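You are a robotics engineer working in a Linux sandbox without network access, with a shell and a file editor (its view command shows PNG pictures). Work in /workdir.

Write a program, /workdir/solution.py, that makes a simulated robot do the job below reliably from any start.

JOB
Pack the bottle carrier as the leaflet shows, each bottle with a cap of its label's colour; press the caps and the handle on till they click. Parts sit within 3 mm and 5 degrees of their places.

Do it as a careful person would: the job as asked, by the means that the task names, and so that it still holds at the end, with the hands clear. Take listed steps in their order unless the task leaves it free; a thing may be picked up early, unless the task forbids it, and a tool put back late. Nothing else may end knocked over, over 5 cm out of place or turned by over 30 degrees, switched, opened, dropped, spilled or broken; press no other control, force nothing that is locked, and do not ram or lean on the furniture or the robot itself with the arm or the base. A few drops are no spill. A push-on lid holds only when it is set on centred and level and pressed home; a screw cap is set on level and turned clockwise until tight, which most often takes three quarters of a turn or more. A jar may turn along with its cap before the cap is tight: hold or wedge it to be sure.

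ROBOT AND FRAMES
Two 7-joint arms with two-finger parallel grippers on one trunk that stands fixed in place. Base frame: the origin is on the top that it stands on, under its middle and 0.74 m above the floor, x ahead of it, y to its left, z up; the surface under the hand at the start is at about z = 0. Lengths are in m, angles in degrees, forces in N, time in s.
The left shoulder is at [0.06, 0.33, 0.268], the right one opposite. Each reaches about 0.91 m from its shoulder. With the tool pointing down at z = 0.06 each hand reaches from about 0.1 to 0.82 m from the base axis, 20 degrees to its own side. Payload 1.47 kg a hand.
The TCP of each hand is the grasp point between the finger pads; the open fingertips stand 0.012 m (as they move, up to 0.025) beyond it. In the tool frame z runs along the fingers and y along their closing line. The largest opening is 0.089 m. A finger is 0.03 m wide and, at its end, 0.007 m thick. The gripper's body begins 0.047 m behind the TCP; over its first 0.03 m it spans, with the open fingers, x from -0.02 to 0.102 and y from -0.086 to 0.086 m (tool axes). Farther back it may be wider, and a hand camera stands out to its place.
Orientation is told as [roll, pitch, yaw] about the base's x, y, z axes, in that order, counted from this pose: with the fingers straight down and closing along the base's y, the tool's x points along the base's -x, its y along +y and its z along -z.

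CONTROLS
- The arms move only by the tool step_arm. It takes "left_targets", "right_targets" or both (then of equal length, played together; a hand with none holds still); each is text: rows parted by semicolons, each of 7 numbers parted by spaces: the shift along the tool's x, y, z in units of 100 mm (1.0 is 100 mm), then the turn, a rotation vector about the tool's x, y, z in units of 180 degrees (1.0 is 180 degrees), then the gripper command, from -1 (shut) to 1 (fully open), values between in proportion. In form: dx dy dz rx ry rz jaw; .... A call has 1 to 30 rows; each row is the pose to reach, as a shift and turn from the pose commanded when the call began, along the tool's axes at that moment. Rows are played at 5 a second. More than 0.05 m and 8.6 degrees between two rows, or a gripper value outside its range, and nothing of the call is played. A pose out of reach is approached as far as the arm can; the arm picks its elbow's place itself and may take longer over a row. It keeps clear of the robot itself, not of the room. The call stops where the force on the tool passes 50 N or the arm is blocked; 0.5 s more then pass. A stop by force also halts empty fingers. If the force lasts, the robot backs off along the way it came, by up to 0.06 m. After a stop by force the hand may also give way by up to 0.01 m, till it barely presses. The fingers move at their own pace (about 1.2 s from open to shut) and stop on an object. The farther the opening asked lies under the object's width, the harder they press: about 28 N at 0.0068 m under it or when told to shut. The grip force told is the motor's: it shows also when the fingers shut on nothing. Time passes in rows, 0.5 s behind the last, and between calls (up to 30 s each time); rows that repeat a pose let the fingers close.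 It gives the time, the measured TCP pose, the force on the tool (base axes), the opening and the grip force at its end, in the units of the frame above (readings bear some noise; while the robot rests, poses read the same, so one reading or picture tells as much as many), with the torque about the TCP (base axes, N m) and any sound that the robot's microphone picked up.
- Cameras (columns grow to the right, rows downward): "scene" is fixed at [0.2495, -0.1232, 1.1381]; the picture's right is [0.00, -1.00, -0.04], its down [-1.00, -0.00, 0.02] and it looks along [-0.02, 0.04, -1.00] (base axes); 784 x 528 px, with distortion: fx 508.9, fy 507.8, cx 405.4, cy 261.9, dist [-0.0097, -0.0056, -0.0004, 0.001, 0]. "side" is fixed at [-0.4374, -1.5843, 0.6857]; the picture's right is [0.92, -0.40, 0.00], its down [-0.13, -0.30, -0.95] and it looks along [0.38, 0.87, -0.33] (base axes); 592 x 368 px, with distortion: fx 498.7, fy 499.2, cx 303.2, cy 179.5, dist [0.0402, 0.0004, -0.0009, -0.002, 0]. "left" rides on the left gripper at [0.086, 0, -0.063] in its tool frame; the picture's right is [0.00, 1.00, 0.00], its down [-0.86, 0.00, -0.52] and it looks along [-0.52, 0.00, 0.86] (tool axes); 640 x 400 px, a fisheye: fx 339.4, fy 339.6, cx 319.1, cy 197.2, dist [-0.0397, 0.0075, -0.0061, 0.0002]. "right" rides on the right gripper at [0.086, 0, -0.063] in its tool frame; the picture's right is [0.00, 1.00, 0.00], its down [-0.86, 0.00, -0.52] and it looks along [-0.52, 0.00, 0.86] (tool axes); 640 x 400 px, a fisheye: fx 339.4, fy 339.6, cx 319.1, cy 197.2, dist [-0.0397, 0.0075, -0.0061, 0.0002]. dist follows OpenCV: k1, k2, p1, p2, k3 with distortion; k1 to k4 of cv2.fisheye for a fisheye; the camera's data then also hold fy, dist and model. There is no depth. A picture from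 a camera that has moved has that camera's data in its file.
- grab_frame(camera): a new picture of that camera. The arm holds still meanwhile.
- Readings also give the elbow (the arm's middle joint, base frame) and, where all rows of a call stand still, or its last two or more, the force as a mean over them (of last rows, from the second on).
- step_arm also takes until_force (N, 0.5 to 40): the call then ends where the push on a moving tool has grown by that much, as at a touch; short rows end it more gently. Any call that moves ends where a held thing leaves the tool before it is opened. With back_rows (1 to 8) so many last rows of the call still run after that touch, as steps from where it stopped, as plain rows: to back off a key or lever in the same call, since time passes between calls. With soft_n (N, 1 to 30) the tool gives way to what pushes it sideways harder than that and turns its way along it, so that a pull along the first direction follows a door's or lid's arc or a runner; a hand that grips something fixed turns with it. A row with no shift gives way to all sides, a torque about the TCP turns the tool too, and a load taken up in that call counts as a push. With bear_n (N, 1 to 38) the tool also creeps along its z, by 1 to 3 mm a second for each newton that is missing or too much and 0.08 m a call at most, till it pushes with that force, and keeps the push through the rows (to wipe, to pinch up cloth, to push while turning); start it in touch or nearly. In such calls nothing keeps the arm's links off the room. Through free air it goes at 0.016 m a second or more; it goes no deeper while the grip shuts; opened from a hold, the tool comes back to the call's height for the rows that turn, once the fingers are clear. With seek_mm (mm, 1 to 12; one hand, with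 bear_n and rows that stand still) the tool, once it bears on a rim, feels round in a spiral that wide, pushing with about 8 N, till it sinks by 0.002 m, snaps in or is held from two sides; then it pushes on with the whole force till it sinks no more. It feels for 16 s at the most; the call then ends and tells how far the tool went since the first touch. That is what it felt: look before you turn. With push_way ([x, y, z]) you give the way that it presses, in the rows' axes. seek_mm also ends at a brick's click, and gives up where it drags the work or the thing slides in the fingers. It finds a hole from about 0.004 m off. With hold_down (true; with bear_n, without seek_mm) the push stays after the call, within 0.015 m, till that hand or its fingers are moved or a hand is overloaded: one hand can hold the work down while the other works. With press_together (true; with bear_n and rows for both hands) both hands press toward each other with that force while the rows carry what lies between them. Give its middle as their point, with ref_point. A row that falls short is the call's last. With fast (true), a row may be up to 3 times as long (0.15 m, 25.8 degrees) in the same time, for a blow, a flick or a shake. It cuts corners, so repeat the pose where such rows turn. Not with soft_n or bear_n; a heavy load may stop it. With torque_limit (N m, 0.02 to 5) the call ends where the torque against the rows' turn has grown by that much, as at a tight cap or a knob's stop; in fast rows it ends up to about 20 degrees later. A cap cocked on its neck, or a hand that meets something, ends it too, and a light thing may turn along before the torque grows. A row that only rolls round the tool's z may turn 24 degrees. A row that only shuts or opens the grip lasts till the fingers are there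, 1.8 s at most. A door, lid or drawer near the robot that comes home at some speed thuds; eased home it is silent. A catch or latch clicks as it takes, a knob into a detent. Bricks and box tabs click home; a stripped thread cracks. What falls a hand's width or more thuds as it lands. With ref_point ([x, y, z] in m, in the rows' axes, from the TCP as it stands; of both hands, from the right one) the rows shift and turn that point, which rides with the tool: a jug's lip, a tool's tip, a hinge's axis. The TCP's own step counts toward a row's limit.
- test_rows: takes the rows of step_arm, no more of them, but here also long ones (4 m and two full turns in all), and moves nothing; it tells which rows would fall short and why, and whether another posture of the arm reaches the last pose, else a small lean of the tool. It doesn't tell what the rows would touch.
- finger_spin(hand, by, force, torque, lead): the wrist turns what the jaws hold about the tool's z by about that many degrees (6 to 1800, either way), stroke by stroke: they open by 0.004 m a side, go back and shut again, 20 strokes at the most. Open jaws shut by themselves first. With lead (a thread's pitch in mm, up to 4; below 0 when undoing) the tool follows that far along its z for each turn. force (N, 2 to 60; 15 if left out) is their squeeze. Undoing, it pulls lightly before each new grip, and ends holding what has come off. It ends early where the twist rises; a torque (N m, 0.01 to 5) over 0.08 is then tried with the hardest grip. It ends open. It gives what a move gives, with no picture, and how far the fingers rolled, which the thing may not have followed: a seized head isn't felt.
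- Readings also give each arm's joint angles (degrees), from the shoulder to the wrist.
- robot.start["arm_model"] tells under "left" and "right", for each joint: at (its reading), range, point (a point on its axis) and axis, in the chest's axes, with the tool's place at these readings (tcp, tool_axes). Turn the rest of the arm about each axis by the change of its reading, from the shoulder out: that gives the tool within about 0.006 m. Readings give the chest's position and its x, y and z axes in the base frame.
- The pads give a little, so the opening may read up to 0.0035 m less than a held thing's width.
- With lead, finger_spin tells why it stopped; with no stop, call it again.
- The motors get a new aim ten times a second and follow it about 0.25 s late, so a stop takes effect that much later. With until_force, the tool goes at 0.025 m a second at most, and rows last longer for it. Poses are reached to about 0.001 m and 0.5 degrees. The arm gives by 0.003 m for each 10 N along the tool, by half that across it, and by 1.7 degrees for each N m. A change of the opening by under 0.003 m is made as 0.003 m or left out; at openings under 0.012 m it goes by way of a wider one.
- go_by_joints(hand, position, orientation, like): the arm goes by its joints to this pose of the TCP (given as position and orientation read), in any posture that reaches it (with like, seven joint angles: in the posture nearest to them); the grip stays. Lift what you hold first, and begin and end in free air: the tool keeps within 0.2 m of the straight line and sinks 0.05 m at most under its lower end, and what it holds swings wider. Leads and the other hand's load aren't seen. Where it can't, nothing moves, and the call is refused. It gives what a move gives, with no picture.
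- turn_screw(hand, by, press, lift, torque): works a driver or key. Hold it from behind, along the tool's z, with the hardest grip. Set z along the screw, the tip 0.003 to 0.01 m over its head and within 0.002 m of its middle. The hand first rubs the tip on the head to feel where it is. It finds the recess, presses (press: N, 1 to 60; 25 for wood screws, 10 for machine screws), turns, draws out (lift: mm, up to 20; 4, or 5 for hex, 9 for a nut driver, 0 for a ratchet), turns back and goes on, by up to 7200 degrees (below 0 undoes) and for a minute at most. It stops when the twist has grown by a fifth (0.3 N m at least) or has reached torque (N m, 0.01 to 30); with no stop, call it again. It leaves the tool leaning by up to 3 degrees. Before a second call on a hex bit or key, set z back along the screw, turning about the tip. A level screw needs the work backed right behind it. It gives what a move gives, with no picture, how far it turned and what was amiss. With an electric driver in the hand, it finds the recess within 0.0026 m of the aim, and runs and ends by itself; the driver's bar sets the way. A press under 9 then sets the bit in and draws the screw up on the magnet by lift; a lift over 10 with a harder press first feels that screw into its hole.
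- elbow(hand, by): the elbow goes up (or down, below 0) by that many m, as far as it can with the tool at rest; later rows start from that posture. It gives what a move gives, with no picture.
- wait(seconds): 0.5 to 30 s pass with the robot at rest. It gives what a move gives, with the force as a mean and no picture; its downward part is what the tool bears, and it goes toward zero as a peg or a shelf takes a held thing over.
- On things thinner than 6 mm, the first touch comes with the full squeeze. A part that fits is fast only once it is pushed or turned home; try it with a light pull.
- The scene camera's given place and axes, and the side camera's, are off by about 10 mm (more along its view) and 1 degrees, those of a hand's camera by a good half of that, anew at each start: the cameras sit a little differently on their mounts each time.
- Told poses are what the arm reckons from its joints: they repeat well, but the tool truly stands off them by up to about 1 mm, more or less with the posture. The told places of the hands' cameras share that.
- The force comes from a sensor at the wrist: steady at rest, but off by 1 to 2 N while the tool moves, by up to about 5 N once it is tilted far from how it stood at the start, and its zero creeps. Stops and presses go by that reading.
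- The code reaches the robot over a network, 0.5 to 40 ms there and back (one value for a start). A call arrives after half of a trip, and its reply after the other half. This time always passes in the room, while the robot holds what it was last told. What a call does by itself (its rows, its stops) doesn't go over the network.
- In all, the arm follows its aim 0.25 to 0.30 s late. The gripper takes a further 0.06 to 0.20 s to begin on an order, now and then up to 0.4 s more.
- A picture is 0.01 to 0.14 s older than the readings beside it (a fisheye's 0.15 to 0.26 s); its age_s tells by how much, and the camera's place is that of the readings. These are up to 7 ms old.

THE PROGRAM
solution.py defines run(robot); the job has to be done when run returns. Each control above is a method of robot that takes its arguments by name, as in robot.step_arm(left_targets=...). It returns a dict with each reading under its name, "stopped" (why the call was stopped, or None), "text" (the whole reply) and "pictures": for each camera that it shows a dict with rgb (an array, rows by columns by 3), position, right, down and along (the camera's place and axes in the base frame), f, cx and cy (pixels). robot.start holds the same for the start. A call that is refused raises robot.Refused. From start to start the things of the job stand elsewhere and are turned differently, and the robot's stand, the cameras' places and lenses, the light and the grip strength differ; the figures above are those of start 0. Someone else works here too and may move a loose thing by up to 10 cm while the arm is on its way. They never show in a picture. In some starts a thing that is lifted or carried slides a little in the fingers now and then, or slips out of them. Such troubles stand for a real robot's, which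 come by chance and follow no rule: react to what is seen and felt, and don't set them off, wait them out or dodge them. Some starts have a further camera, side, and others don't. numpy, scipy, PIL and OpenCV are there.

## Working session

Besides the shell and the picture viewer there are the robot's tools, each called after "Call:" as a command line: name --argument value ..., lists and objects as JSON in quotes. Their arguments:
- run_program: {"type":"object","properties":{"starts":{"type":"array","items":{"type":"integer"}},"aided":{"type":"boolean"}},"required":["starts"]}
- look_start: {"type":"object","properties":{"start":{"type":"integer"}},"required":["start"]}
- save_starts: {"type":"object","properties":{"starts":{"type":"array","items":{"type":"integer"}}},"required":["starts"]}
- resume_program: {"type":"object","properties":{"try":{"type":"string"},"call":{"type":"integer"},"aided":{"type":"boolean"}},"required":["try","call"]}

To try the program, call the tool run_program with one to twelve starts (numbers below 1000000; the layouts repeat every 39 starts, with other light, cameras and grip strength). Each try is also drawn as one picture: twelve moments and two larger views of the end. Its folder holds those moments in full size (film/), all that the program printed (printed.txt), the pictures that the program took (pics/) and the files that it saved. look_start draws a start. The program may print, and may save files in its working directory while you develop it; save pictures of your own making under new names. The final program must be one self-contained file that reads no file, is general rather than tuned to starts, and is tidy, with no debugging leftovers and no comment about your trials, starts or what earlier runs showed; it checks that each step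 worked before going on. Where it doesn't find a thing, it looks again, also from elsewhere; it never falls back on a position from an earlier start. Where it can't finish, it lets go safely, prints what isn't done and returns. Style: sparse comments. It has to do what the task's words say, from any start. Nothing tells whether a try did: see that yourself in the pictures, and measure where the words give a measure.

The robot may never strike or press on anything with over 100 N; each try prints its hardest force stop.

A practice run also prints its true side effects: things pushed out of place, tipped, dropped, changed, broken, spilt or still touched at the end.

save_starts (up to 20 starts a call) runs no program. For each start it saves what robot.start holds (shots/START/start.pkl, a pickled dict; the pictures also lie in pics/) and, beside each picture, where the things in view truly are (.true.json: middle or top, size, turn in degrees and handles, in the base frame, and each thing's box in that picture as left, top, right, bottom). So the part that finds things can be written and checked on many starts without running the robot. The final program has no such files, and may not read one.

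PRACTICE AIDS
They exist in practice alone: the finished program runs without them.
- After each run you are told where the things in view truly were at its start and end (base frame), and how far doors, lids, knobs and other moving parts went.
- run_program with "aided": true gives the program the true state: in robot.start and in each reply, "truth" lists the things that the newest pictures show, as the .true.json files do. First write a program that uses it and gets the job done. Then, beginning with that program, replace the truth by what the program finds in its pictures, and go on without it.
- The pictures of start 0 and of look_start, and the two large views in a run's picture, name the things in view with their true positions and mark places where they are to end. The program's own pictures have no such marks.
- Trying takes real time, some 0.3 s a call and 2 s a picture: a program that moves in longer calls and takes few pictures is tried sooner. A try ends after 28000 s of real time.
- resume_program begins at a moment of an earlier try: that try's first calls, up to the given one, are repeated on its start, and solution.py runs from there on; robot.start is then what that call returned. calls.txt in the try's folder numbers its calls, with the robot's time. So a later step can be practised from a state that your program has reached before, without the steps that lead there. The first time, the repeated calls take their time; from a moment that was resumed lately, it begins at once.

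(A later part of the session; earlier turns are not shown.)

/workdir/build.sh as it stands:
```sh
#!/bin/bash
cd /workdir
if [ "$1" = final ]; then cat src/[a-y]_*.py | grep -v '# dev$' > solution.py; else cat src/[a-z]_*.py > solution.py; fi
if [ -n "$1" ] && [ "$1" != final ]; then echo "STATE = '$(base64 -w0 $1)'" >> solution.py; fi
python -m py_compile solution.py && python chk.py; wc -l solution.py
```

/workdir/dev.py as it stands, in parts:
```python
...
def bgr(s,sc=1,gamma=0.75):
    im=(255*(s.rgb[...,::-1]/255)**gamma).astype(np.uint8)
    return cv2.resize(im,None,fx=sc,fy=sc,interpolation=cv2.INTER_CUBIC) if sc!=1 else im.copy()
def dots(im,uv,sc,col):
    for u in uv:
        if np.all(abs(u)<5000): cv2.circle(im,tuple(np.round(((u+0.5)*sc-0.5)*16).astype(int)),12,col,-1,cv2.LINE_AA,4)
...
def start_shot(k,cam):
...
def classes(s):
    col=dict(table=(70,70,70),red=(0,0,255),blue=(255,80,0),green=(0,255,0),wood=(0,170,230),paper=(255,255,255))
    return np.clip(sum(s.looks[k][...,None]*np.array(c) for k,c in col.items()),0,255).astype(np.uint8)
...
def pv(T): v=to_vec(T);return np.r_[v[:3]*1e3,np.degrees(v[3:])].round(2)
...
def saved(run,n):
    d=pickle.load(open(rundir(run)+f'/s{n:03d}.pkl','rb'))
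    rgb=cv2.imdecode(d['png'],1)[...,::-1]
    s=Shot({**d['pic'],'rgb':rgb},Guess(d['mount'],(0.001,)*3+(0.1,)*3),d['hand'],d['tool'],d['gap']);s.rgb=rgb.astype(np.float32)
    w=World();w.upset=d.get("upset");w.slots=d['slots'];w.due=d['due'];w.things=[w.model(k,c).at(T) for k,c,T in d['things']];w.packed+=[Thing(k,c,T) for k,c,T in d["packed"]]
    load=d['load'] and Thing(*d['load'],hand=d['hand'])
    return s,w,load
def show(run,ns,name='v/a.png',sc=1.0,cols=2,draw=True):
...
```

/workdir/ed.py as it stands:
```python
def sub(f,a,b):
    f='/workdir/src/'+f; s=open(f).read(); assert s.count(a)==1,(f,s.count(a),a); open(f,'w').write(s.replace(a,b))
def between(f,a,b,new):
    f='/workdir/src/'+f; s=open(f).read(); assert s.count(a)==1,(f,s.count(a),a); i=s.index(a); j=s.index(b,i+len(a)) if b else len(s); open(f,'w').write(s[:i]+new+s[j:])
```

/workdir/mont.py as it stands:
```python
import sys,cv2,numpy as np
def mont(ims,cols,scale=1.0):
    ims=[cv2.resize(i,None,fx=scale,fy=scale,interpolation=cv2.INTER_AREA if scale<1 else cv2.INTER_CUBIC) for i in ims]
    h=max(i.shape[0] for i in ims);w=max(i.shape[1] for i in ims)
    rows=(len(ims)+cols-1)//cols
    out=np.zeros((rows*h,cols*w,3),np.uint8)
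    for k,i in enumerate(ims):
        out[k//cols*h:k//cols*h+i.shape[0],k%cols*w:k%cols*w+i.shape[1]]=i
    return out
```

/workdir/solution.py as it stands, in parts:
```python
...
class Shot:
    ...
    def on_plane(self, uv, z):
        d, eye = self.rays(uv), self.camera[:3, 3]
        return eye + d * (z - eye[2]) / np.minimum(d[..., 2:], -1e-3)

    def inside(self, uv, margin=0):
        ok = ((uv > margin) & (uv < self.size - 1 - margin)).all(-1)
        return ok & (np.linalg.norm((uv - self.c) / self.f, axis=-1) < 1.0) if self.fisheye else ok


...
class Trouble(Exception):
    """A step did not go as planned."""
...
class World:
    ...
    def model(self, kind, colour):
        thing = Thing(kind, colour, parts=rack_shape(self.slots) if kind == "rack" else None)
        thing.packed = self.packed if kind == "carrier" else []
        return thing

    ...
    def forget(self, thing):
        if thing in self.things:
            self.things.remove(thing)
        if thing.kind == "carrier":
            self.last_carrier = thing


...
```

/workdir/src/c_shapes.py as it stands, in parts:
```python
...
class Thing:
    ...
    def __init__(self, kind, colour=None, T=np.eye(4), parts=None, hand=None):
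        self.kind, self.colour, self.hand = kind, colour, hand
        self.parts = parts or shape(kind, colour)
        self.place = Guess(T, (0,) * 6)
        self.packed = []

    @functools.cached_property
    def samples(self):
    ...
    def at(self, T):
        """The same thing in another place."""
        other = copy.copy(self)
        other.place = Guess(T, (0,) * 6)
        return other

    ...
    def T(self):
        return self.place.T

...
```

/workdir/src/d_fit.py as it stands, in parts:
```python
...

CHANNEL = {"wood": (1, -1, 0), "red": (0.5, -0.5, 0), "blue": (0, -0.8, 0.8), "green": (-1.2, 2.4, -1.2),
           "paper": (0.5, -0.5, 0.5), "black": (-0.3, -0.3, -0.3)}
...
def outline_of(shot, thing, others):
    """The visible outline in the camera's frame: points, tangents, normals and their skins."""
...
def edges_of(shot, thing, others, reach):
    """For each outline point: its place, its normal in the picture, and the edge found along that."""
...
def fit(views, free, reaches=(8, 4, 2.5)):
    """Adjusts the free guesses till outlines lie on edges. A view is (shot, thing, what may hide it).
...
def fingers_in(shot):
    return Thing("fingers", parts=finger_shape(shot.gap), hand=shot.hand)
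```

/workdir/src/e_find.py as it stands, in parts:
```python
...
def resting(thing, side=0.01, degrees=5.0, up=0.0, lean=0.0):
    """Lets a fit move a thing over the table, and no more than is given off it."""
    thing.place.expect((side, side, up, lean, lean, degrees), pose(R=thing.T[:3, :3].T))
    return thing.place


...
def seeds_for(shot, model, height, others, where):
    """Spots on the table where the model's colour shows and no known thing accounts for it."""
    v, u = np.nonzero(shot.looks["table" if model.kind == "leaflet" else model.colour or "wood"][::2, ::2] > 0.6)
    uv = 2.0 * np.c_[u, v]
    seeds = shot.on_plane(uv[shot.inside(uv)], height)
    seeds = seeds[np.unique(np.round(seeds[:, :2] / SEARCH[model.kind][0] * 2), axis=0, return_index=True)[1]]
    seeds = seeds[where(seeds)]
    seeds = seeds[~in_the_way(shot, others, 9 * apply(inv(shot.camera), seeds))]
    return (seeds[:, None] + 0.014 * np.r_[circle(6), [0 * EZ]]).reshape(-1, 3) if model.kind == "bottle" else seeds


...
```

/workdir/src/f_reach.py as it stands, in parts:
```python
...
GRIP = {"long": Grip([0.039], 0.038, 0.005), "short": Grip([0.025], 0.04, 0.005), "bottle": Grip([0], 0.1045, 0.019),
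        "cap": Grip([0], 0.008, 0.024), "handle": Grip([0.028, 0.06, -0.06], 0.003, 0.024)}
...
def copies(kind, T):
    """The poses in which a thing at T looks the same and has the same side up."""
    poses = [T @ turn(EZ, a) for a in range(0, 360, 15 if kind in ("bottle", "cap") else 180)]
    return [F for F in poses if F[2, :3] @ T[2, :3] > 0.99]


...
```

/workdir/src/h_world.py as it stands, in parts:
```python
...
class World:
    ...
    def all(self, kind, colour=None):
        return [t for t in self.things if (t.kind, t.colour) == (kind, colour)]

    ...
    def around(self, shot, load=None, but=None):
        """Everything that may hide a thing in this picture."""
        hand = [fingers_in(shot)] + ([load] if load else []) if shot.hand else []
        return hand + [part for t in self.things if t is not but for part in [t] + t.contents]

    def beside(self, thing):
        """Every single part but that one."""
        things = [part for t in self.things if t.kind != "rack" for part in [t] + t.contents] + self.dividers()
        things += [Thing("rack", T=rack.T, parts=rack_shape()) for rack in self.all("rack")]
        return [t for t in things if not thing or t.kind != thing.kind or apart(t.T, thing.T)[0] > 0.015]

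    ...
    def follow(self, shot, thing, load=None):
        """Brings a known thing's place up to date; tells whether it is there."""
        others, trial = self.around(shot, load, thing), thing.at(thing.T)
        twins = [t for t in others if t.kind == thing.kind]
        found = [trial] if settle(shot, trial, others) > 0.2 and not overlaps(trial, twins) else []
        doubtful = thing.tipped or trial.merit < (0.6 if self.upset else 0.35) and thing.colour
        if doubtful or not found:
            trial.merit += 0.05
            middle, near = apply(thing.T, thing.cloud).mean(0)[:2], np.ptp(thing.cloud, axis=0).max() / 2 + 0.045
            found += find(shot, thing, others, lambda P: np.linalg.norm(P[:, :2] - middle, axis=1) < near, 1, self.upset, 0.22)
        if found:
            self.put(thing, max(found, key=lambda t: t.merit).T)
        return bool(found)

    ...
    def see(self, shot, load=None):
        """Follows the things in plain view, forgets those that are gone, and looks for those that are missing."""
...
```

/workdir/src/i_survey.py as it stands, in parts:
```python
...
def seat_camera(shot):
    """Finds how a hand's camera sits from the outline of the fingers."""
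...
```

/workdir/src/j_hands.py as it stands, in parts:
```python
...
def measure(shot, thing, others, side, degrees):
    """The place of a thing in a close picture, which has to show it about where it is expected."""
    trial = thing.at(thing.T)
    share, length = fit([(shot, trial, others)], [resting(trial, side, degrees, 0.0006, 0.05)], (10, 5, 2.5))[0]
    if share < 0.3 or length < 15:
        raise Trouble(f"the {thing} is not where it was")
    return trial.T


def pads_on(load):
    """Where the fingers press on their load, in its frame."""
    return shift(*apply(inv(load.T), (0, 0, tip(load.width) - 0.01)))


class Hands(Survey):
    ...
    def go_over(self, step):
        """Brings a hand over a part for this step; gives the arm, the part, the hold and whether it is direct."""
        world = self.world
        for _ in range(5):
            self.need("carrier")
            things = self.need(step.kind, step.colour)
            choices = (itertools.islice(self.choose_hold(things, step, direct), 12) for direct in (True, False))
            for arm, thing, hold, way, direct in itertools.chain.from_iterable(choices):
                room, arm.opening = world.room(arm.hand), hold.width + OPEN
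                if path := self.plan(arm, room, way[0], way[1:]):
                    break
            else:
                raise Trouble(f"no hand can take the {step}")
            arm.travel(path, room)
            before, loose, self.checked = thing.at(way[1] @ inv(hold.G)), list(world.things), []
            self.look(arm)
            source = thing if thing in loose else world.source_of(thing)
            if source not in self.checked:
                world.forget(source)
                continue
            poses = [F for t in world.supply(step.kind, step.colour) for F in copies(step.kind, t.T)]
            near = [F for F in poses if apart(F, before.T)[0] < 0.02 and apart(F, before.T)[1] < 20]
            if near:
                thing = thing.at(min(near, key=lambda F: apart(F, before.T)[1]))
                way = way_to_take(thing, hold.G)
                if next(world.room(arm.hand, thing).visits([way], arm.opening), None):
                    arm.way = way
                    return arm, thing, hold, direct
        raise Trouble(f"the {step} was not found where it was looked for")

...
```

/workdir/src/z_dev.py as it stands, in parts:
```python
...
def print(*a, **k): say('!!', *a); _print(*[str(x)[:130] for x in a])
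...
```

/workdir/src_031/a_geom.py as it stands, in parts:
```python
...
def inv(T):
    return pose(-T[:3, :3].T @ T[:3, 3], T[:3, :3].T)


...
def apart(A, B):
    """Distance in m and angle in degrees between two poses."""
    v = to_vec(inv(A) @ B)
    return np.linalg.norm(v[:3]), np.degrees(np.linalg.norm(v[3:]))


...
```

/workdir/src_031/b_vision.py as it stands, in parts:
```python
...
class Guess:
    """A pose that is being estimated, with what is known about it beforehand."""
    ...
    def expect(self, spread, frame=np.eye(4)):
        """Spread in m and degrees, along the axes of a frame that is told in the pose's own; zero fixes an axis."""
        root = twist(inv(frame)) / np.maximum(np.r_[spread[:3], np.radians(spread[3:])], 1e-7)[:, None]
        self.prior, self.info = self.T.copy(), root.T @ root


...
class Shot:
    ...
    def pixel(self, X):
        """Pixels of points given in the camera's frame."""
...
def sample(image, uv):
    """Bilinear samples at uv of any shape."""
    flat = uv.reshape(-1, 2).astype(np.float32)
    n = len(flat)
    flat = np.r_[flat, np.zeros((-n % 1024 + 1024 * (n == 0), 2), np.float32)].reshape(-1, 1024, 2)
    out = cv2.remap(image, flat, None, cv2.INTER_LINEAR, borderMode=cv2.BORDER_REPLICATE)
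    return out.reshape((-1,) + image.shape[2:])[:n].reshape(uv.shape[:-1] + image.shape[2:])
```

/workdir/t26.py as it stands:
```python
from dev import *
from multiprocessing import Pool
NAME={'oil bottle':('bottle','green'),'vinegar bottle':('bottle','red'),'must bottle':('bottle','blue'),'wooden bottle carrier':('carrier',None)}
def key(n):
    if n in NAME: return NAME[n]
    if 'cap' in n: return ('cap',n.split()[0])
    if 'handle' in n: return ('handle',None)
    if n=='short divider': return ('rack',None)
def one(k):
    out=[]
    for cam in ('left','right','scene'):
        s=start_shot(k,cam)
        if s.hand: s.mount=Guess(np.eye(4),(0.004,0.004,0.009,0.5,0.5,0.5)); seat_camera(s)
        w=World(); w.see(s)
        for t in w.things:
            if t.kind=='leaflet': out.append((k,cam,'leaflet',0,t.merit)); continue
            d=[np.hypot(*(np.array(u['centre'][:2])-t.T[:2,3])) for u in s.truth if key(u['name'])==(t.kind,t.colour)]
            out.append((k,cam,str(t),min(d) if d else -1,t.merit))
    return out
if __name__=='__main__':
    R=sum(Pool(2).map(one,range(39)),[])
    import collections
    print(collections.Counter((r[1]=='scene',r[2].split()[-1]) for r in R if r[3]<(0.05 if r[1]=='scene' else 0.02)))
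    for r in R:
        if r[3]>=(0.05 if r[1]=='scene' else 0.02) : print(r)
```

View /workdir/v/a.png

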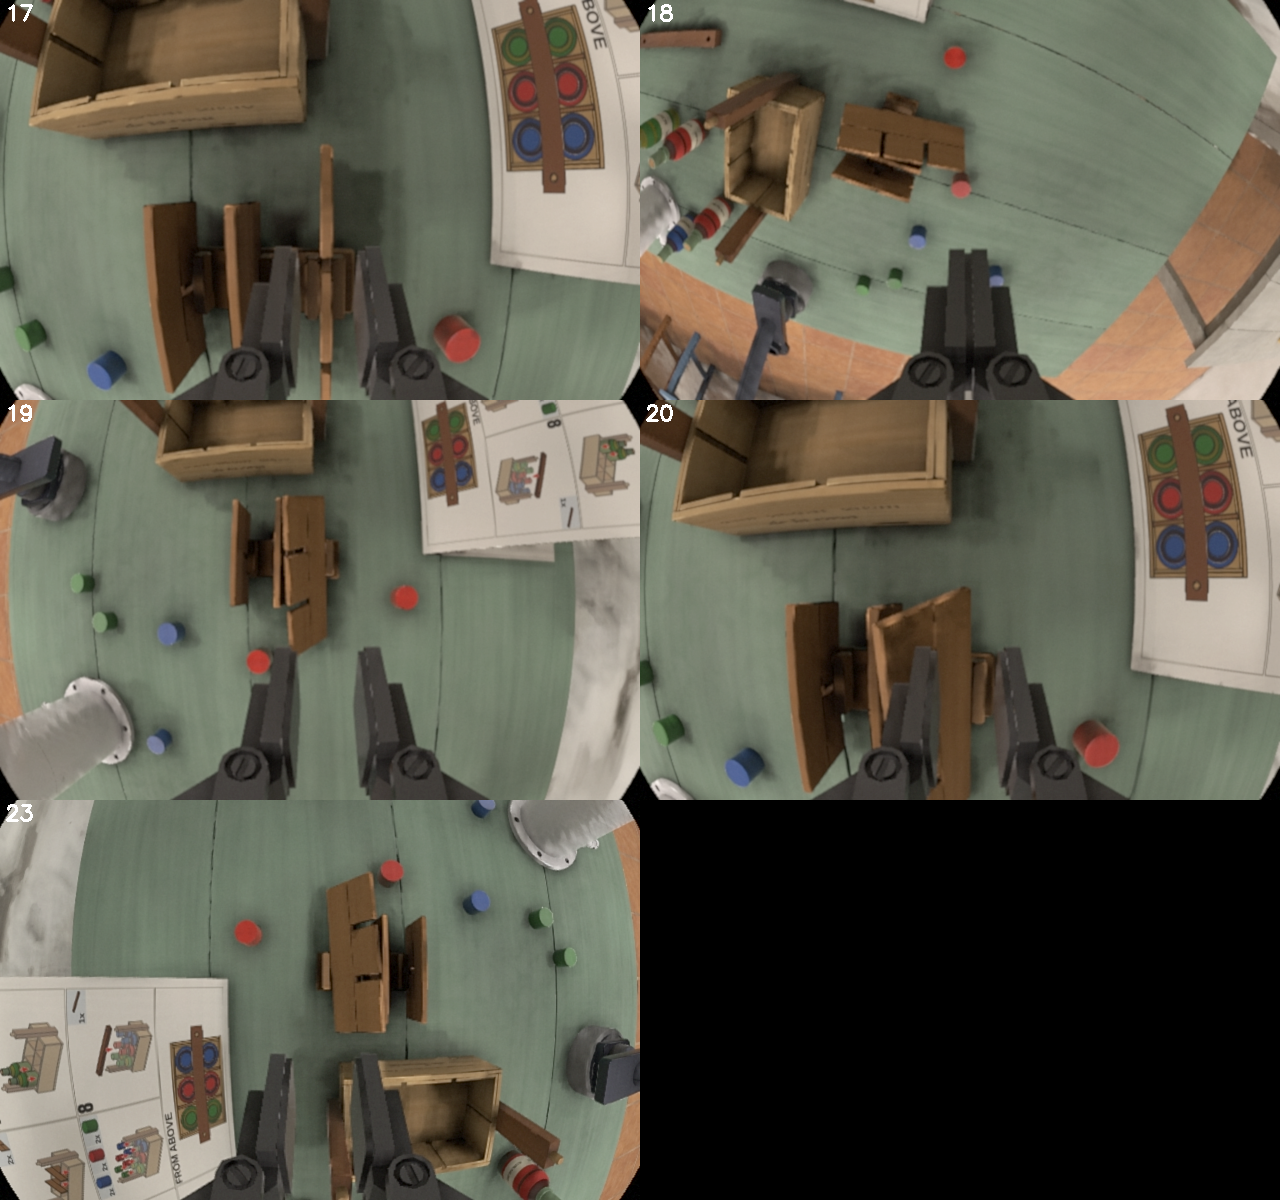

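View /workdir/v/b.png

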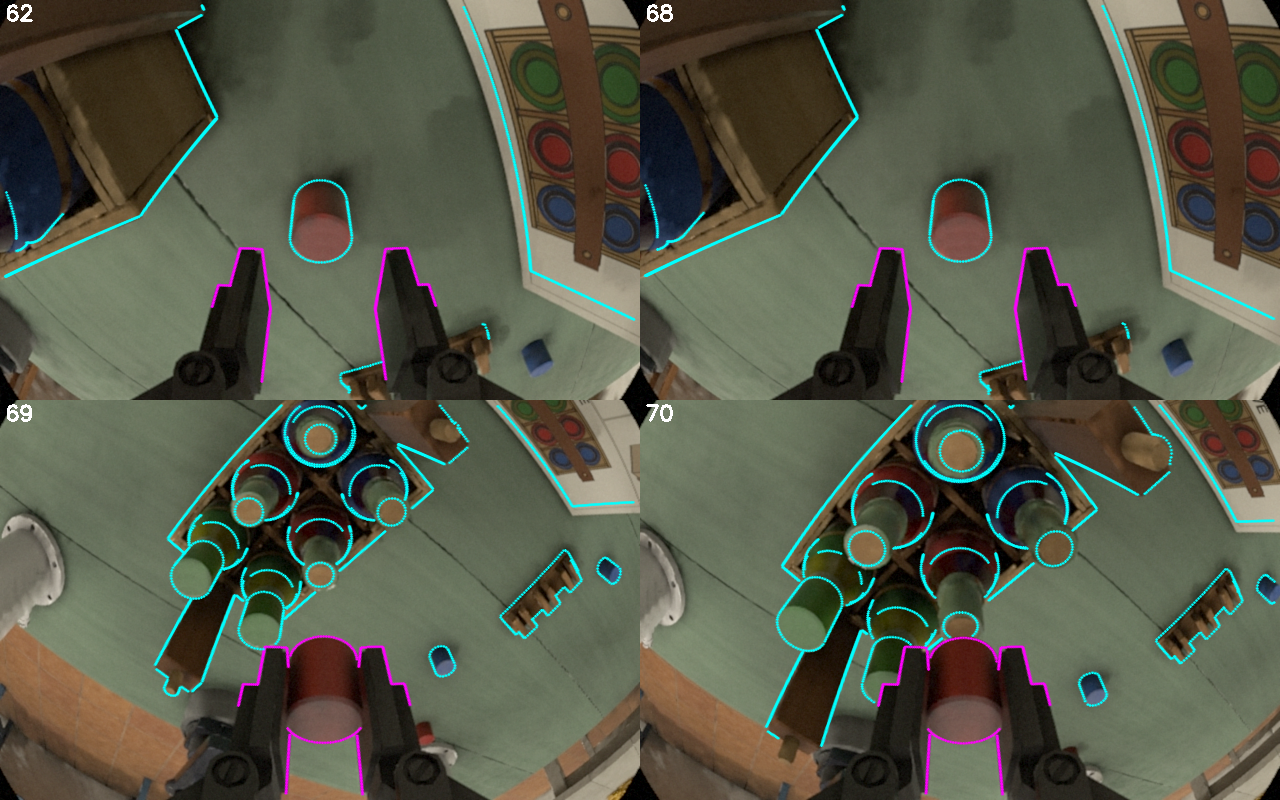

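```bash
cd /workdir && cat > t41.py <<'EOF'
from dev import *
s,w,load=saved('33.24',62)
t=min(w.all('cap','red'),key=lambda t:apart(t.T,s.tool)[0]); oth=w.beside(t)+[fingers_in(s)]
tr=t.at(t.T); print(fit([(s,tr,oth)],[resting(tr,0.003,0,0.0006,0.05)],(10,5,2.5)))
X,out,e,trust=edges_of(s,tr,oth,2.5); uv=s.pixel(X)
print(np.c_[uv,((e-uv)*out).sum(1),trust][::4])
for i in (0,20,40,55):
    k=np.arange(-6,7,2); L=uv[i]+k[:,None]*out[i]; print(uv[i]); print(sample(s.image,L).T, sample(s.looks['red'],L))
EOF
python t41.py
```

```text
[(np.float32(0.23537925), 110)]
[[344.13 191.51  -0.19   0.  ]
 [337.35 184.45  -1.01   0.  ]
 [327.84 180.26  -0.83   0.  ]
 [317.15 179.63  -0.99   0.  ]
 [307.   182.67  -1.91   0.  ]
 [299.07 188.87  -1.11   0.2 ]
 [294.6  197.21  -1.18   0.15]
 [345.26 193.6   -0.45   0.  ]
 [291.49 243.75   0.11   0.  ]
 [296.9  252.23  -0.13   0.54]
 [305.61 258.26   0.06   0.55]
 [316.32 261.26  -0.02   0.42]
 [327.63 260.96  -0.06   0.63]
 [338.14 257.39   0.19   0.81]
 [346.48 250.89  -0.18   0.77]
 [351.36 242.12   0.15   1.  ]
 [347.13 200.18  -0.98   0.  ]
 [347.91 205.5   -0.97   0.  ]
 [348.72 211.09   0.2    0.  ]
 [349.57 216.97  -0.07   0.  ]
 [350.46 223.17  -2.88   0.44]
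 [351.39 229.69  -0.59   1.  ]
 [293.77 202.56  -1.5    0.12]
 [293.19 207.98  -1.     0.33]
 [292.6  213.67  -1.3    0.09]
 [291.97 219.65  -0.14   0.  ]
 [291.33 225.96  -1.71   0.16]
 [290.65 232.6   -1.5    0.  ]]
[344.13 191.51]
[[0.47 0.43 0.46 0.41 0.33 0.36 0.38]
 [0.33 0.32 0.37 0.36 0.32 0.35 0.36]
 [0.31 0.29 0.34 0.33 0.3  0.33 0.34]] [0. 0. 0. 0. 0. 0. 0.]
[299.07 188.87]
[[0.72 0.66 0.67 0.56 0.5  0.54 0.61]
 [0.26 0.25 0.32 0.38 0.45 0.52 0.59]
 [0.21 0.21 0.28 0.36 0.44 0.52 0.59]] [0.76 0.52 0.15 0.   0.   0.   0.  ]
[305.61 258.26]
[[1.3  1.27 1.27 1.46 1.05 0.92 0.93]
 [0.66 0.66 0.67 1.01 0.92 0.92 0.92]
 [0.75 0.75 0.77 1.17 0.97 0.92 0.91]] [1.   1.   0.81 0.   0.   0.   0.  ]
[344.67 252.76]
[[1.24 1.28 1.3  1.3  0.94 0.86 0.9 ]
 [0.62 0.63 0.69 0.87 0.82 0.85 0.88]
 [0.72 0.73 0.8  0.97 0.83 0.86 0.88]] [1.   1.   0.85 0.03 0.   0.   0.  ]
```

```bash
cd /workdir && cat > t42.py <<'EOF'
from dev import *
import dev,re
from multiprocessing import Pool
VAR=[dict(),dict(red=(1,-1,0),blue=(-0.6,-0.7,1.3))]
BASE=dict(CHANNEL)
def one(d):
    k=int(d.split('start')[1]); run=f"{int(d[5:8])}.{k}"; out=[]
    for l in open(d+'/log.txt'):
        m=re.match(r'\[\d+ t\d+ p(\d+)\] (?:measure (\w+) (cap|bottle) |!! (\w+) (cap|bottle): the \w+ \w+ is not where|(check_load))',l)
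        if not m: continue
        n=int(m[1]); s,w,load=saved(run,n); r=[]
        if m[6]:
            if not load or load.kind=='handle': continue
            key='held '+str(load)
        else:
            if load: continue
            key=(m[2] or m[4])+' '+(m[3] or m[5])
        for v in VAR:
            CHANNEL.update(BASE); CHANNEL.update(v)
            if m[6]:
                load.width=GRIP[load.kind].width; tr=load.at(load.T); tr.place.expect((0.003, 0.0004, 0.003, 0.3, 2, 0.1), pads_on(load))
                sh=fit([(s,tr,w.around(s))],[tr.place],(8,4,2.5))[0][0]; t=load
            else:
                t=min(w.all(*key.split()[::-1]),key=lambda t:apart(t.T,s.tool)[0]); oth=w.beside(t)+[fingers_in(s)]
                tr=t.at(t.T); sh=fit([(s,tr,oth)],[resting(tr,0.003,0,0.0006,0.05)],(10,5,2.5))[0][0]
            r+=[sh,tr.T[:3,3]]
        out.append((key,run,n,r[0],r[2],np.linalg.norm(r[1]-r[3])*1e3))
    return out
if __name__=='__main__':
    R=sum(Pool(2).map(one,sorted(glob.glob('runs/03[0-3]_*'))),[])
    for key in sorted({r[0] for r in R}):
        A=np.array([r[3:] for r in R if r[0]==key]); print(key,len(A),*[np.percentile(A[:,i],[0,10,50,90]) for i in range(2)],np.percentile(A[:,2],[50,90,100]))
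EOF
OMP_NUM_THREADS=1 python t42.py
```

```text
blue bottle 25 [0.67 0.78 0.84 0.91] [0.79 0.81 0.85 0.93] [0.09 0.15 0.2 ]
blue cap 24 [0.43 0.47 0.64 0.84] [0.53 0.55 0.79 0.97] [0.17 0.28 0.8 ]
green bottle 26 [0.74 0.76 0.79 0.84] [0.74 0.76 0.79 0.84] [0. 0. 0.]
green cap 30 [0.   0.55 0.82 0.96] [0.   0.55 0.82 0.96] [0. 0. 0.]
held blue bottle 49 [0.64 0.67 0.74 0.8 ] [0.67 0.71 0.75 0.8 ] [0.1 0.3 0.6]
held blue cap 50 [0.28 0.33 0.45 0.65] [0.36 0.43 0.57 0.81] [0.2  1.99 4.79]
held green bottle 52 [0.51 0.6  0.66 0.73] [0.51 0.6  0.66 0.73] [0. 0. 0.]
held green cap 46 [0.39 0.5  0.64 0.86] [0.39 0.5  0.64 0.86] [0. 0. 0.]
held red bottle 52 [0.45 0.51 0.59 0.68] [0.66 0.7  0.74 0.81] [0.24 0.78 2.08]
held red cap 48 [0.03 0.19 0.34 0.5 ] [0.18 0.43 0.58 0.71] [0.26 0.45 1.17]
red bottle 26 [0.57 0.67 0.71 0.74] [0.72 0.82 0.86 0.88] [0.12 0.3  0.5 ]
red cap 30 [0.   0.26 0.43 0.64] [0.   0.42 0.59 0.76] [0.19 0.54 0.65]
```

```bash
cd /workdir && cat > e.py <<'EOF'
from ed import *
sub('d_fit.py','"red": (0.5, -0.5, 0), "blue": (0, -0.8, 0.8)','"red": (1, -1, 0), "blue": (-0.6, -0.7, 1.3)')
sub('h_world.py','''        doubtful = thing.tipped or trial.merit < (0.6 if self.upset else 0.35) and thing.colour
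        if doubtful or not found:
''','''        sure = thing.kind == "carrier" or (thing.colour and not thing.tipped and trial.merit > (0.6 if self.upset else 0.35))
        if not (found and sure):  # long edges also fit where a thing is off along them
''')
sub('j_hands.py','share < 0.3 or length < 15','share < 0.25 or length < 15')
EOF
python e.py; cat > t43.py <<'EOF'
from dev import *
for run,n in (('33.20',76),('33.26',78),('32',79)):
    s,w,load=saved(run,n); h=w.one('handle'); T=h.T; t0=time.time(); w.see(s); print(pv(inv(T)@min(copies('handle',h.T),key=lambda F:apart(F,T)[1])),time.time()-t0)
EOF
python t43.py; python t26.py | tail -8 | cut -c1-400; grep -n "pack " runs/032_start22/log.txt | cut -c1-60
```

```text
(17, 'left', 'green cap', np.float64(0.6055800770179911), np.float64(0.7186576807824065))
(18, 'scene', 'blue bottle', np.float64(0.05123024952109648), np.float64(0.41418604452740265))
(23, 'left', 'green cap', np.float64(0.37525186982920655), np.float64(0.33803485549194756))
(23, 'left', 'green cap', np.float64(0.3609844110942143), np.float64(0.3066331635707007))
(24, 'right', 'green cap', np.float64(0.2645163331678877), np.float64(0.27529768023540746))
(30, 'right', 'green cap', np.float64(0.38107371104033555), np.float64(0.6806639086978299))
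(37, 'right', 'carrier', np.float64(0.11444967693939871), np.float64(0.49261312767365545))
(38, 'scene', 'green cap', np.float64(0.5976759244337504), np.float64(0.3962211483379819))
14:[86 t102 p15] pack long divider
32:[131 t165 p19] pack short divider
49:[174 t230 p23] pack short divider
67:[219 t299 p27] pack green bottle
77:[244 t338 p31] pack green bottle
88:[270 t379 p35] pack red bottle
98:[295 t418 p39] pack red bottle
108:[320 t457 p43] pack blue bottle
118:[347 t501 p47] pack blue bottle
129:[379 t559 p51] pack green cap
132:[398 t586 p53] pack green cap
147:[438 t643 p58] pack green cap
161:[474 t701 p62] pack red cap
175:[509 t754 p66] pack red cap
190:[544 t809 p70] pack blue cap
204:[577 t860 p74] pack blue cap
216:[604 t901 p78] pack handleTraceback (most recent call last):
  File "/workdir/t43.py", line 3, in <module>
    s,w,load=saved(run,n); h=w.one('handle'); T=h.T; t0=time.time(); w.see(s); print(pv(inv(T)@min(copies('handle',h.T),key=lambda F:apart(F,T)[1])),time.time()-t0)
                                                                     ~~~~~^^^
  File "<string>", line 1281, in see
  File "<string>", line 1309, in see_leaflet
AttributeError: 'Thing' object has no attribute 'merit'
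```

```bash
cd /workdir && cat > e.py <<'EOF'
from ed import *
sub('c_shapes.py','''        self.packed = []
''','''        self.packed = []
        self.merit = 0.0
''')
EOF
python e.py; sed -i 's/;w.packed+=\[Thing(k,c,T) for k,c,T in d\["packed"\]\]/&;[setattr(t,"merit",1) for t in w.things]/' dev.py; python t43.py; python t26.py | cut -c1-300 | sed 's/np.float64//g' | cut -c1-70
cat > t44.py <<'EOF'
from dev import *
ims=[]
for k,cam in ((17,'left'),(23,'left'),(30,'right'),(37,'right')):
    s=start_shot(k,cam); s.mount=Guess(np.eye(4),(0.004,0.004,0.009,0.5,0.5,0.5)); seat_camera(s); w=World(); w.see(s); im=bgr(s)
    for t in w.things: dots(im,s.pixel(outline_of(s,t,[])[0]),1,(255,0,255) if (t.kind,t.colour)==('cap','green') else (255,255,0))
    ims.append(im)
cv2.imwrite('v/a.png',np.vstack([np.hstack(ims[:2]),np.hstack(ims[2:])]))
EOF
python t44.py
```

```text
[-31.61   0.18   0.     0.    -0.    -0.11] 0.3615896701812744
[47.85 -4.34  0.    0.    0.   -1.9 ] 0.35824084281921387
[-0.25 -0.26  0.    0.   -0.   -0.06] 0.5479521751403809
Counter({(True, 'cap'): 223, (True, 'bottle'): 200, (False, 'cap'): 19
(3, 'right', 'green cap', (0.30835215716435116), (0.3282284282872253))
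(11, 'right', 'red cap', (0.3875204138730475), (0.5019551753670168))
(15, 'scene', 'green cap', (0.604413329165136), (0.43995179333112))
(17, 'left', 'green cap', (0.6055800770179911), (0.7186576807824065))
(18, 'scene', 'blue bottle', (0.05123024952109648), (0.414186044527402
(23, 'left', 'green cap', (0.37525186982920655), (0.33803485549194756)
(23, 'left', 'green cap', (0.3609844110942143), (0.3066331635707007))
(24, 'right', 'green cap', (0.2645163331678877), (0.27529768023540746)
(30, 'right', 'green cap', (0.38107371104033555), (0.6806639086978299)
(37, 'right', 'carrier', (0.11444967693939871), (0.49261312767365545))
(38, 'scene', 'green cap', (0.5976759244337504), (0.3962211483379819))
```

View /workdir/v/a.png

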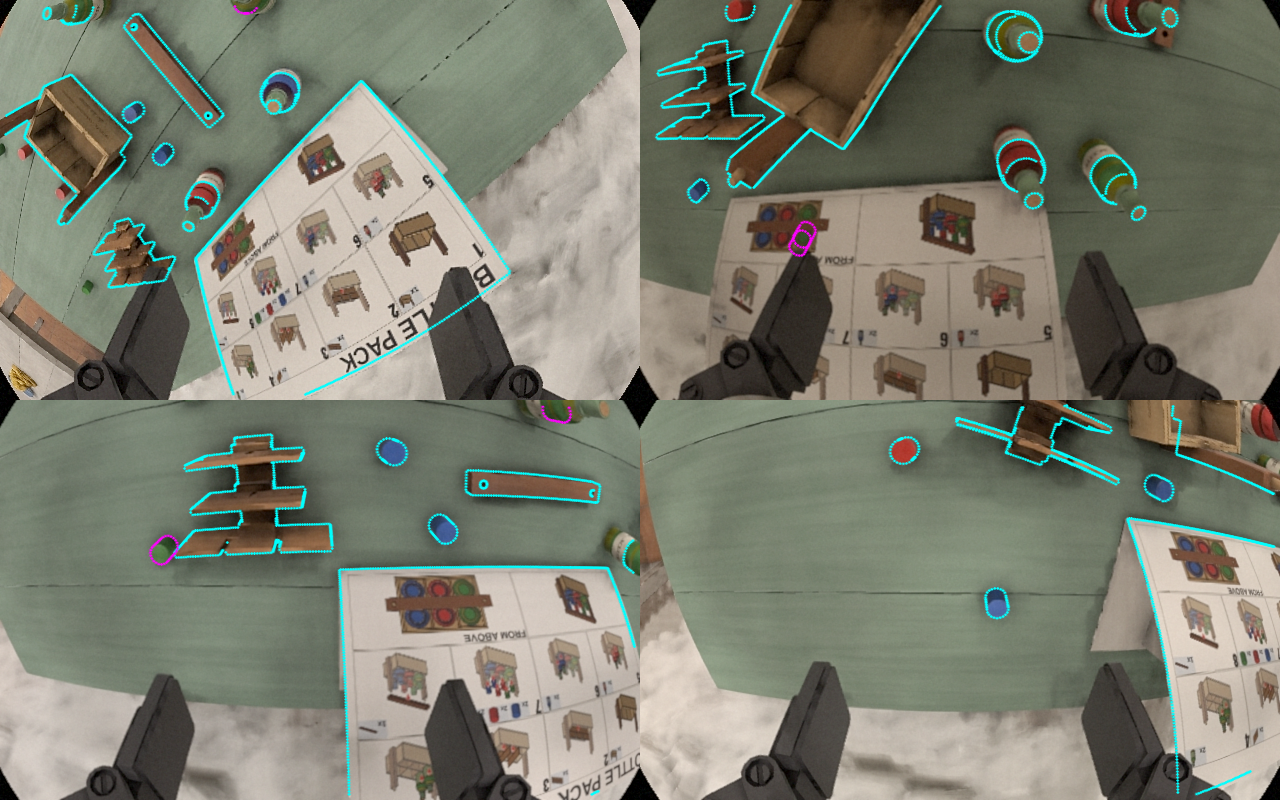

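```bash
cd /workdir && cat > e.py <<'EOF'
from ed import *
sub('e_find.py','seeds = shot.on_plane(uv[shot.inside(uv)], height)','seeds = shot.on_plane(uv[shot.inside(uv, 25 if model.kind == "cap" else 0)], height)')
sub('j_hands.py','''            else:
                raise Trouble(f"no hand can take the {step}")
''','''            else:
                for thing in things:
                    world.forget(thing)
                raise Trouble(f"no hand can take the {step}")
''')
EOF
python e.py; sed -i 's|^python -m py_compile|[ -n "$DROPS" ] \&\& echo "DROPS = $DROPS" >> solution.py\npython -m py_compile|' build.sh
DROPS='{3:[(0.40,0.16,0.24,20)],5:[(0.36,0.10,0.30,10)],9:[(0.2,-0.62,0.2,15)],10:[(0.3,-0.6,0.2,0)],11:[(0.25,-0.6,0.15,25)],12:[(0.3,0.1,0.2,10)],13:[(0.3,0.15,0.2,5)],15:[(0.4,0.1,0.2,10)]}' ./build.sh runs/032_start22/state219.pkl | grep -v unused
```

```text
2091 solution.py
```

Call:
resume_program --try "032_start22" --call 219

```text
start 22: the program ran to its end; ended at 1974 s after 1433 calls; force stops 0; side effects: none; picture: runs/034_start22/film.png
truly, at the start (base frame, m): wooden bottle carrier middle [0.268, -0.185, 0.089], turned -88.0 degrees; long divider middle [0.357, -0.386, 0.038], turned -98.0 degrees; short divider middle [0.278, -0.376, 0.038], turned -98.0 degrees; short divider middle [0.317, -0.381, 0.038], turned -98.0 degrees; oil bottle middle [0.344, 0.121, 0.063], turned -167.0 degrees; oil bottle middle [0.109, -0.008, 0.063], turned 116.0 degrees; vinegar bottle middle [0.306, 0.008, 0.063], turned 176.0 degrees; vinegar bottle middle [0.372, 0.028, 0.063], turned -12.0 degrees; must bottle middle [0.077, -0.186, 0.063], turned -160.0 degrees; must bottle middle [0.039, 0.095, 0.063], turned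 -63.0 degrees; green bottle cap middle [0.176, -0.683, 0.014], turned 51.0 degrees; green bottle cap middle [0.14, -0.42, 0.014], turned 54.0 degrees; red bottle cap middle [0.189, -0.461, 0.014], turned -163.0 degrees; red bottle cap middle [0.266, -0.539, 0.014], turned 40.0 degrees; blue bottle cap middle [0.201, -0.36, 0.014], turned 152.0 degrees; blue bottle cap middle [0.435, -0.309, 0.014], turned -171.0 degrees
truly, at the end (base frame, m): wooden bottle carrier middle [0.272, -0.183, 0.089], turned -87.0 degrees; long divider middle [0.272, -0.183, 0.038], turned -87.0 degrees; short divider middle [0.273, -0.208, 0.038], turned 3.0 degrees; short divider middle [0.27, -0.159, 0.038], turned 3.0 degrees; oil bottle middle [0.465, 0.24, 0.021], turned 143.0 degrees; oil bottle middle [0.245, -0.136, 0.071], turned 179.0 degrees; vinegar bottle middle [0.306, 0.008, 0.063], turned 176.0 degrees; vinegar bottle middle [0.372, 0.028, 0.063], turned -12.0 degrees; must bottle middle [0.077, -0.186, 0.063], turned -160.0 degrees; must bottle middle [0.039, 0.095, 0.063], turned -63.0 degrees; green bottle cap middle [0.176, -0.683, 0.014], turned 51.0 degrees; green bottle cap middle [0.14, -0.42, 0.014], turned 54.0 degrees; red bottle cap middle [0.189, -0.461, 0.014], turned -163.0 degrees; red bottle cap middle [0.266, -0.539, 0.014], turned 40.0 degrees; blue bottle cap middle [0.201, -0.36, 0.014], turned 152.0 degrees; blue bottle cap middle [0.435, -0.309, 0.014], turned -171.0 degrees
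green bottle: the green bottle left the fingers
green bottle: it fell
green bottle: the green bottle is not where it was
green bottle: the green bottle was not found where it was looked for
green bottle: the green bottle was not found where it was looked for
green bottle: the green bottle was not found where it was looked for
green bottle: the green bottle was not found where it was looked for
green bottle: the left hand met something on its way down
green bottle: the fingers did not close on the green bottle
green bottle: the fingers did not close on the green bottle
green bottle: the fingers did not close on the green bottle
Stopped: the green bottle could not be packed
Not done: green bottle, red bottle, red bottle, blue bottle, blue bottle, green cap, green cap, red cap, red cap, blue cap, blue c
```

```bash
cd /workdir; grep -vE "elbow|push|check_load" runs/034_start22/log.txt | head -70 | cut -c1-200
```

```text
[5 t302 p3] pack green bottle
[9 t306 p4] go_over ===== green bottle right gbot(344,121) direct [ 0.53 57.78  0.13  2.21  0.  ]
[13 t315 p5] measure green bottle [-0.15  0.1   0.52 -0.   -0.    0.  ]
[16 t319 p5] grip 0 0.0188 27.7
[20 t324 p5]    heard thud
[20 t324 p5] grip 0.08 0.0796 0.0
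[22 t328 p5] grip 0 0.0 22.8
[22 t328 p5] DEV DROP
[22 t328 p5] !! green bottle: the green bottle left the fingers
[22 t328 p5] pack green bottle
[23 t329 p5] grip 0 0.0 22.8
[23 t329 p5] !! green bottle: it fell
[128 t448 p14] see left +gbot^(371,170)
[142 t469 p15] go_over ===== green bottle right gbot(108,-8) direct [  0.33  81.51   0.13 -81.6   -0.  ]
[146 t478 p16] measure green bottle [-0.01  0.22  0.46 -0.   -0.   -0.  ]
[149 t482 p16] grip 0 0.0188 27.6
[158 t494 p18] measure carrier [ 0.1  -0.04 -0.24  0.02  0.01  0.05]
[158 t494 p18] go_to_seat [ 0.27 46.43  0.21 16.55  0.15]
[162 t503 p18] grip 0.027 0.0272 0.1
[163 t504 p18] pack green bottle
[178 t521 p19] see left ~gbot^(511,287)182
[183 t530 p20] go_over ===== green bottle left gbot^(509,287) INDIRECT [   0.38  -19.7     0.03 -115.85  -30.  ]
[187 t540 p21] !! green bottle: the green bottle is not where it was
[187 t540 p21] pack green bottle
[273 t637 p30] see left +gbot^(370,173)
[282 t647 p31] see left ~gbot^(513,288)183
[368 t749 p40] see left +gbot^(369,174)
[464 t857 p49] see left +gbot^(370,172)
[473 t866 p50] !! green bottle: the green bottle was not found where it was looked for
[473 t866 p50] pack green bottle
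[561 t963 p58] see left +gbot^(396,257)
[569 t971 p59] see left ~rbot^(330,-63)79
[591 t994 p61] see left ~rbot(306,8)79
[659 t1072 p67] see left +gbot^(372,170)
[669 t1081 p68] see left ~gbot^(514,283)182
[673 t1088 p69] see left ~gbot^(491,176)109
[677 t1094 p70] see left ~han(378,-93)59 ~gbot^(430,301)139
[681 t1098 p71] !! green bottle: the green bottle was not found where it was looked for
[681 t1098 p71] pack green bottle
[724 t1145 p74] see right ~han(382,-151)58
[769 t1198 p79] see left +gbot^(368,176)
[778 t1207 p80] see left ~gbot^(514,287)183
[866 t1314 p89] see left +gbot^(370,172)
[875 t1322 p90] see left ~gbot^(408,274)108
[879 t1326 p91] see left ~rbot^(307,8)21 ~gbot^(433,295)33
[883 t1329 p92] see left ~rbot^(303,79)87
[883 t1329 p92] !! green bottle: the green bottle was not found where it was looked for
[883 t1329 p92] pack green bottle
[903 t1350 p94] see left ~rbot(371,28)71 ~rbot(305,8)74
[969 t1421 p100] see left +gbot^(369,175)
[978 t1431 p101] see left ~gbot^(410,276)109
[982 t1435 p102] see left ~rbot^(306,7)21
[1002 t1458 p104] see left ~rbot(306,8)21
[1069 t1536 p110] see left +gbot^(371,170)
[1078 t1544 p111] see left ~gbot^(404,267)103
[1083 t1550 p112] see left ~rbot^(303,8)21
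[1103 t1574 p114] see left ~rbot(306,9)21
[1145 t1623 p117] see right ~rcap^(171,-465)23
[1158 t1634 p119] see right ~rcap(190,-461)23
[1169 t1649 p120] see left +gbot^(372,169)
[1178 t1657 p121] see left ~gbot^(506,294)182
[1178 t1657 p121] !! green bottle: the green bottle was not found where it was looked for
[1178 t1657 p121] pack green bottle
[1182 t1665 p122] go_over ===== green bottle left gbot^(506,291) INDIRECT [   0.39  -19.92    0.03 -111.4   -30.  ]
[1186 t1674 p123] measure green bottle [ 1.02 -0.93  9.83 -1.4   0.01  0.  ]
[1188 t1676 p123] !! green bottle: the left hand met something on its way down
[1188 t1676 p123] pack green bottle
[1279 t1781 p132] see left +gbot^(372,172)
[1288 t1789 p133] see left ~gbot^(515,285)183
[1377 t1898 p142] see left +gbot^(367,209)
```

```bash
cd /workdir && python -c "
from dev import *
show('34',[6,14,15,19,20,21],'v/a.png',1.0)"; grep -n "" runs/034_start22/calls.txt | sed -n '240,262p' | cut -c1-100
```

```text
240:240 326.3 s wait
241:241 328.0 s step_arm
242:242 328.8 s step_arm
243:243 328.9 s test_rows
244:244 330.8 s step_arm
245:245 331.9 s step_arm
246:246 333.3 s step_arm
247:247 334.4 s step_arm
248:248 335.6 s step_arm
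249:249 337.0 s step_arm
250:250 338.1 s step_arm
251:251 339.3 s step_arm
252:252 340.8 s step_arm
253:253 340.9 s test_rows
254:254 341.8 s step_arm
255:255 343.0 s step_arm
256:256 344.9 s step_arm
257:257 346.9 s step_arm
258:258 348.0 s step_arm
259:259 349.2 s step_arm
260:260 349.9 s step_arm
261:261 351.0 s wait
262:262 351.0 s grab_frame
```

View /workdir/v/a.png

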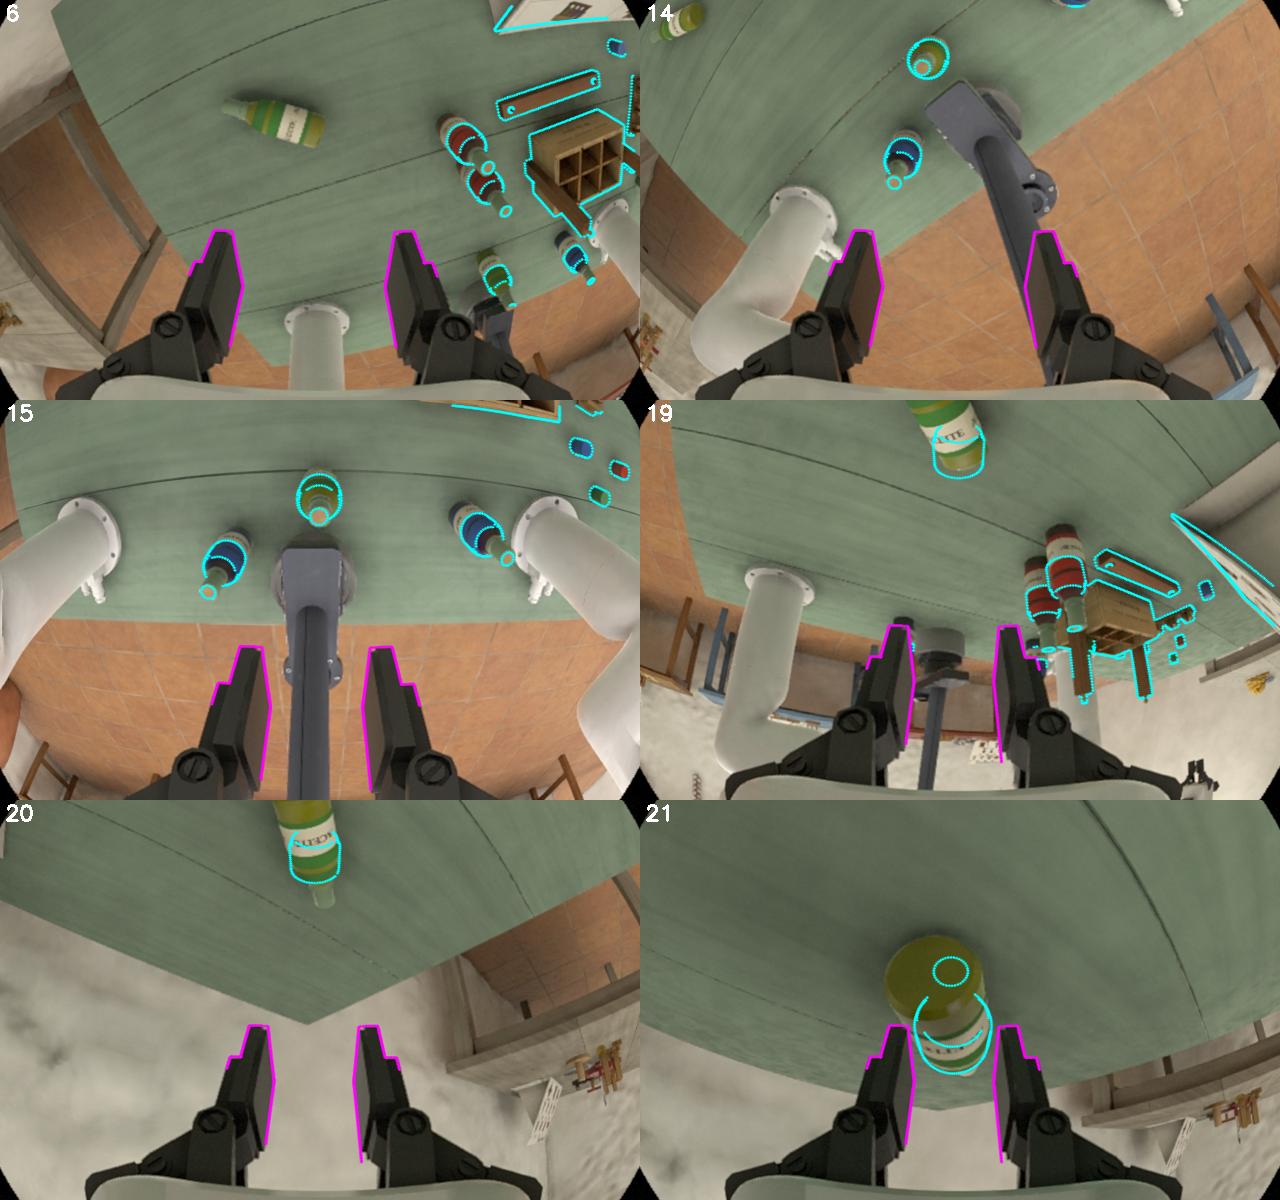

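```bash
cd /workdir && python -c "
from dev import *
s,w,l=saved('34',6); a=cv2.resize(bgr(s)[70:170,200:360],None,fx=4,fy=4,interpolation=cv2.INTER_CUBIC); b=cv2.resize(classes(s)[70:170,200:360],None,fx=4,fy=4)
show('34',[70,59,91,117],'v/b.png',1.0)
cv2.imwrite('v/a.png',np.vstack([np.hstack([a,b]),cv2.imread('v/b.png')]))
"
```

```text
(no output)
```

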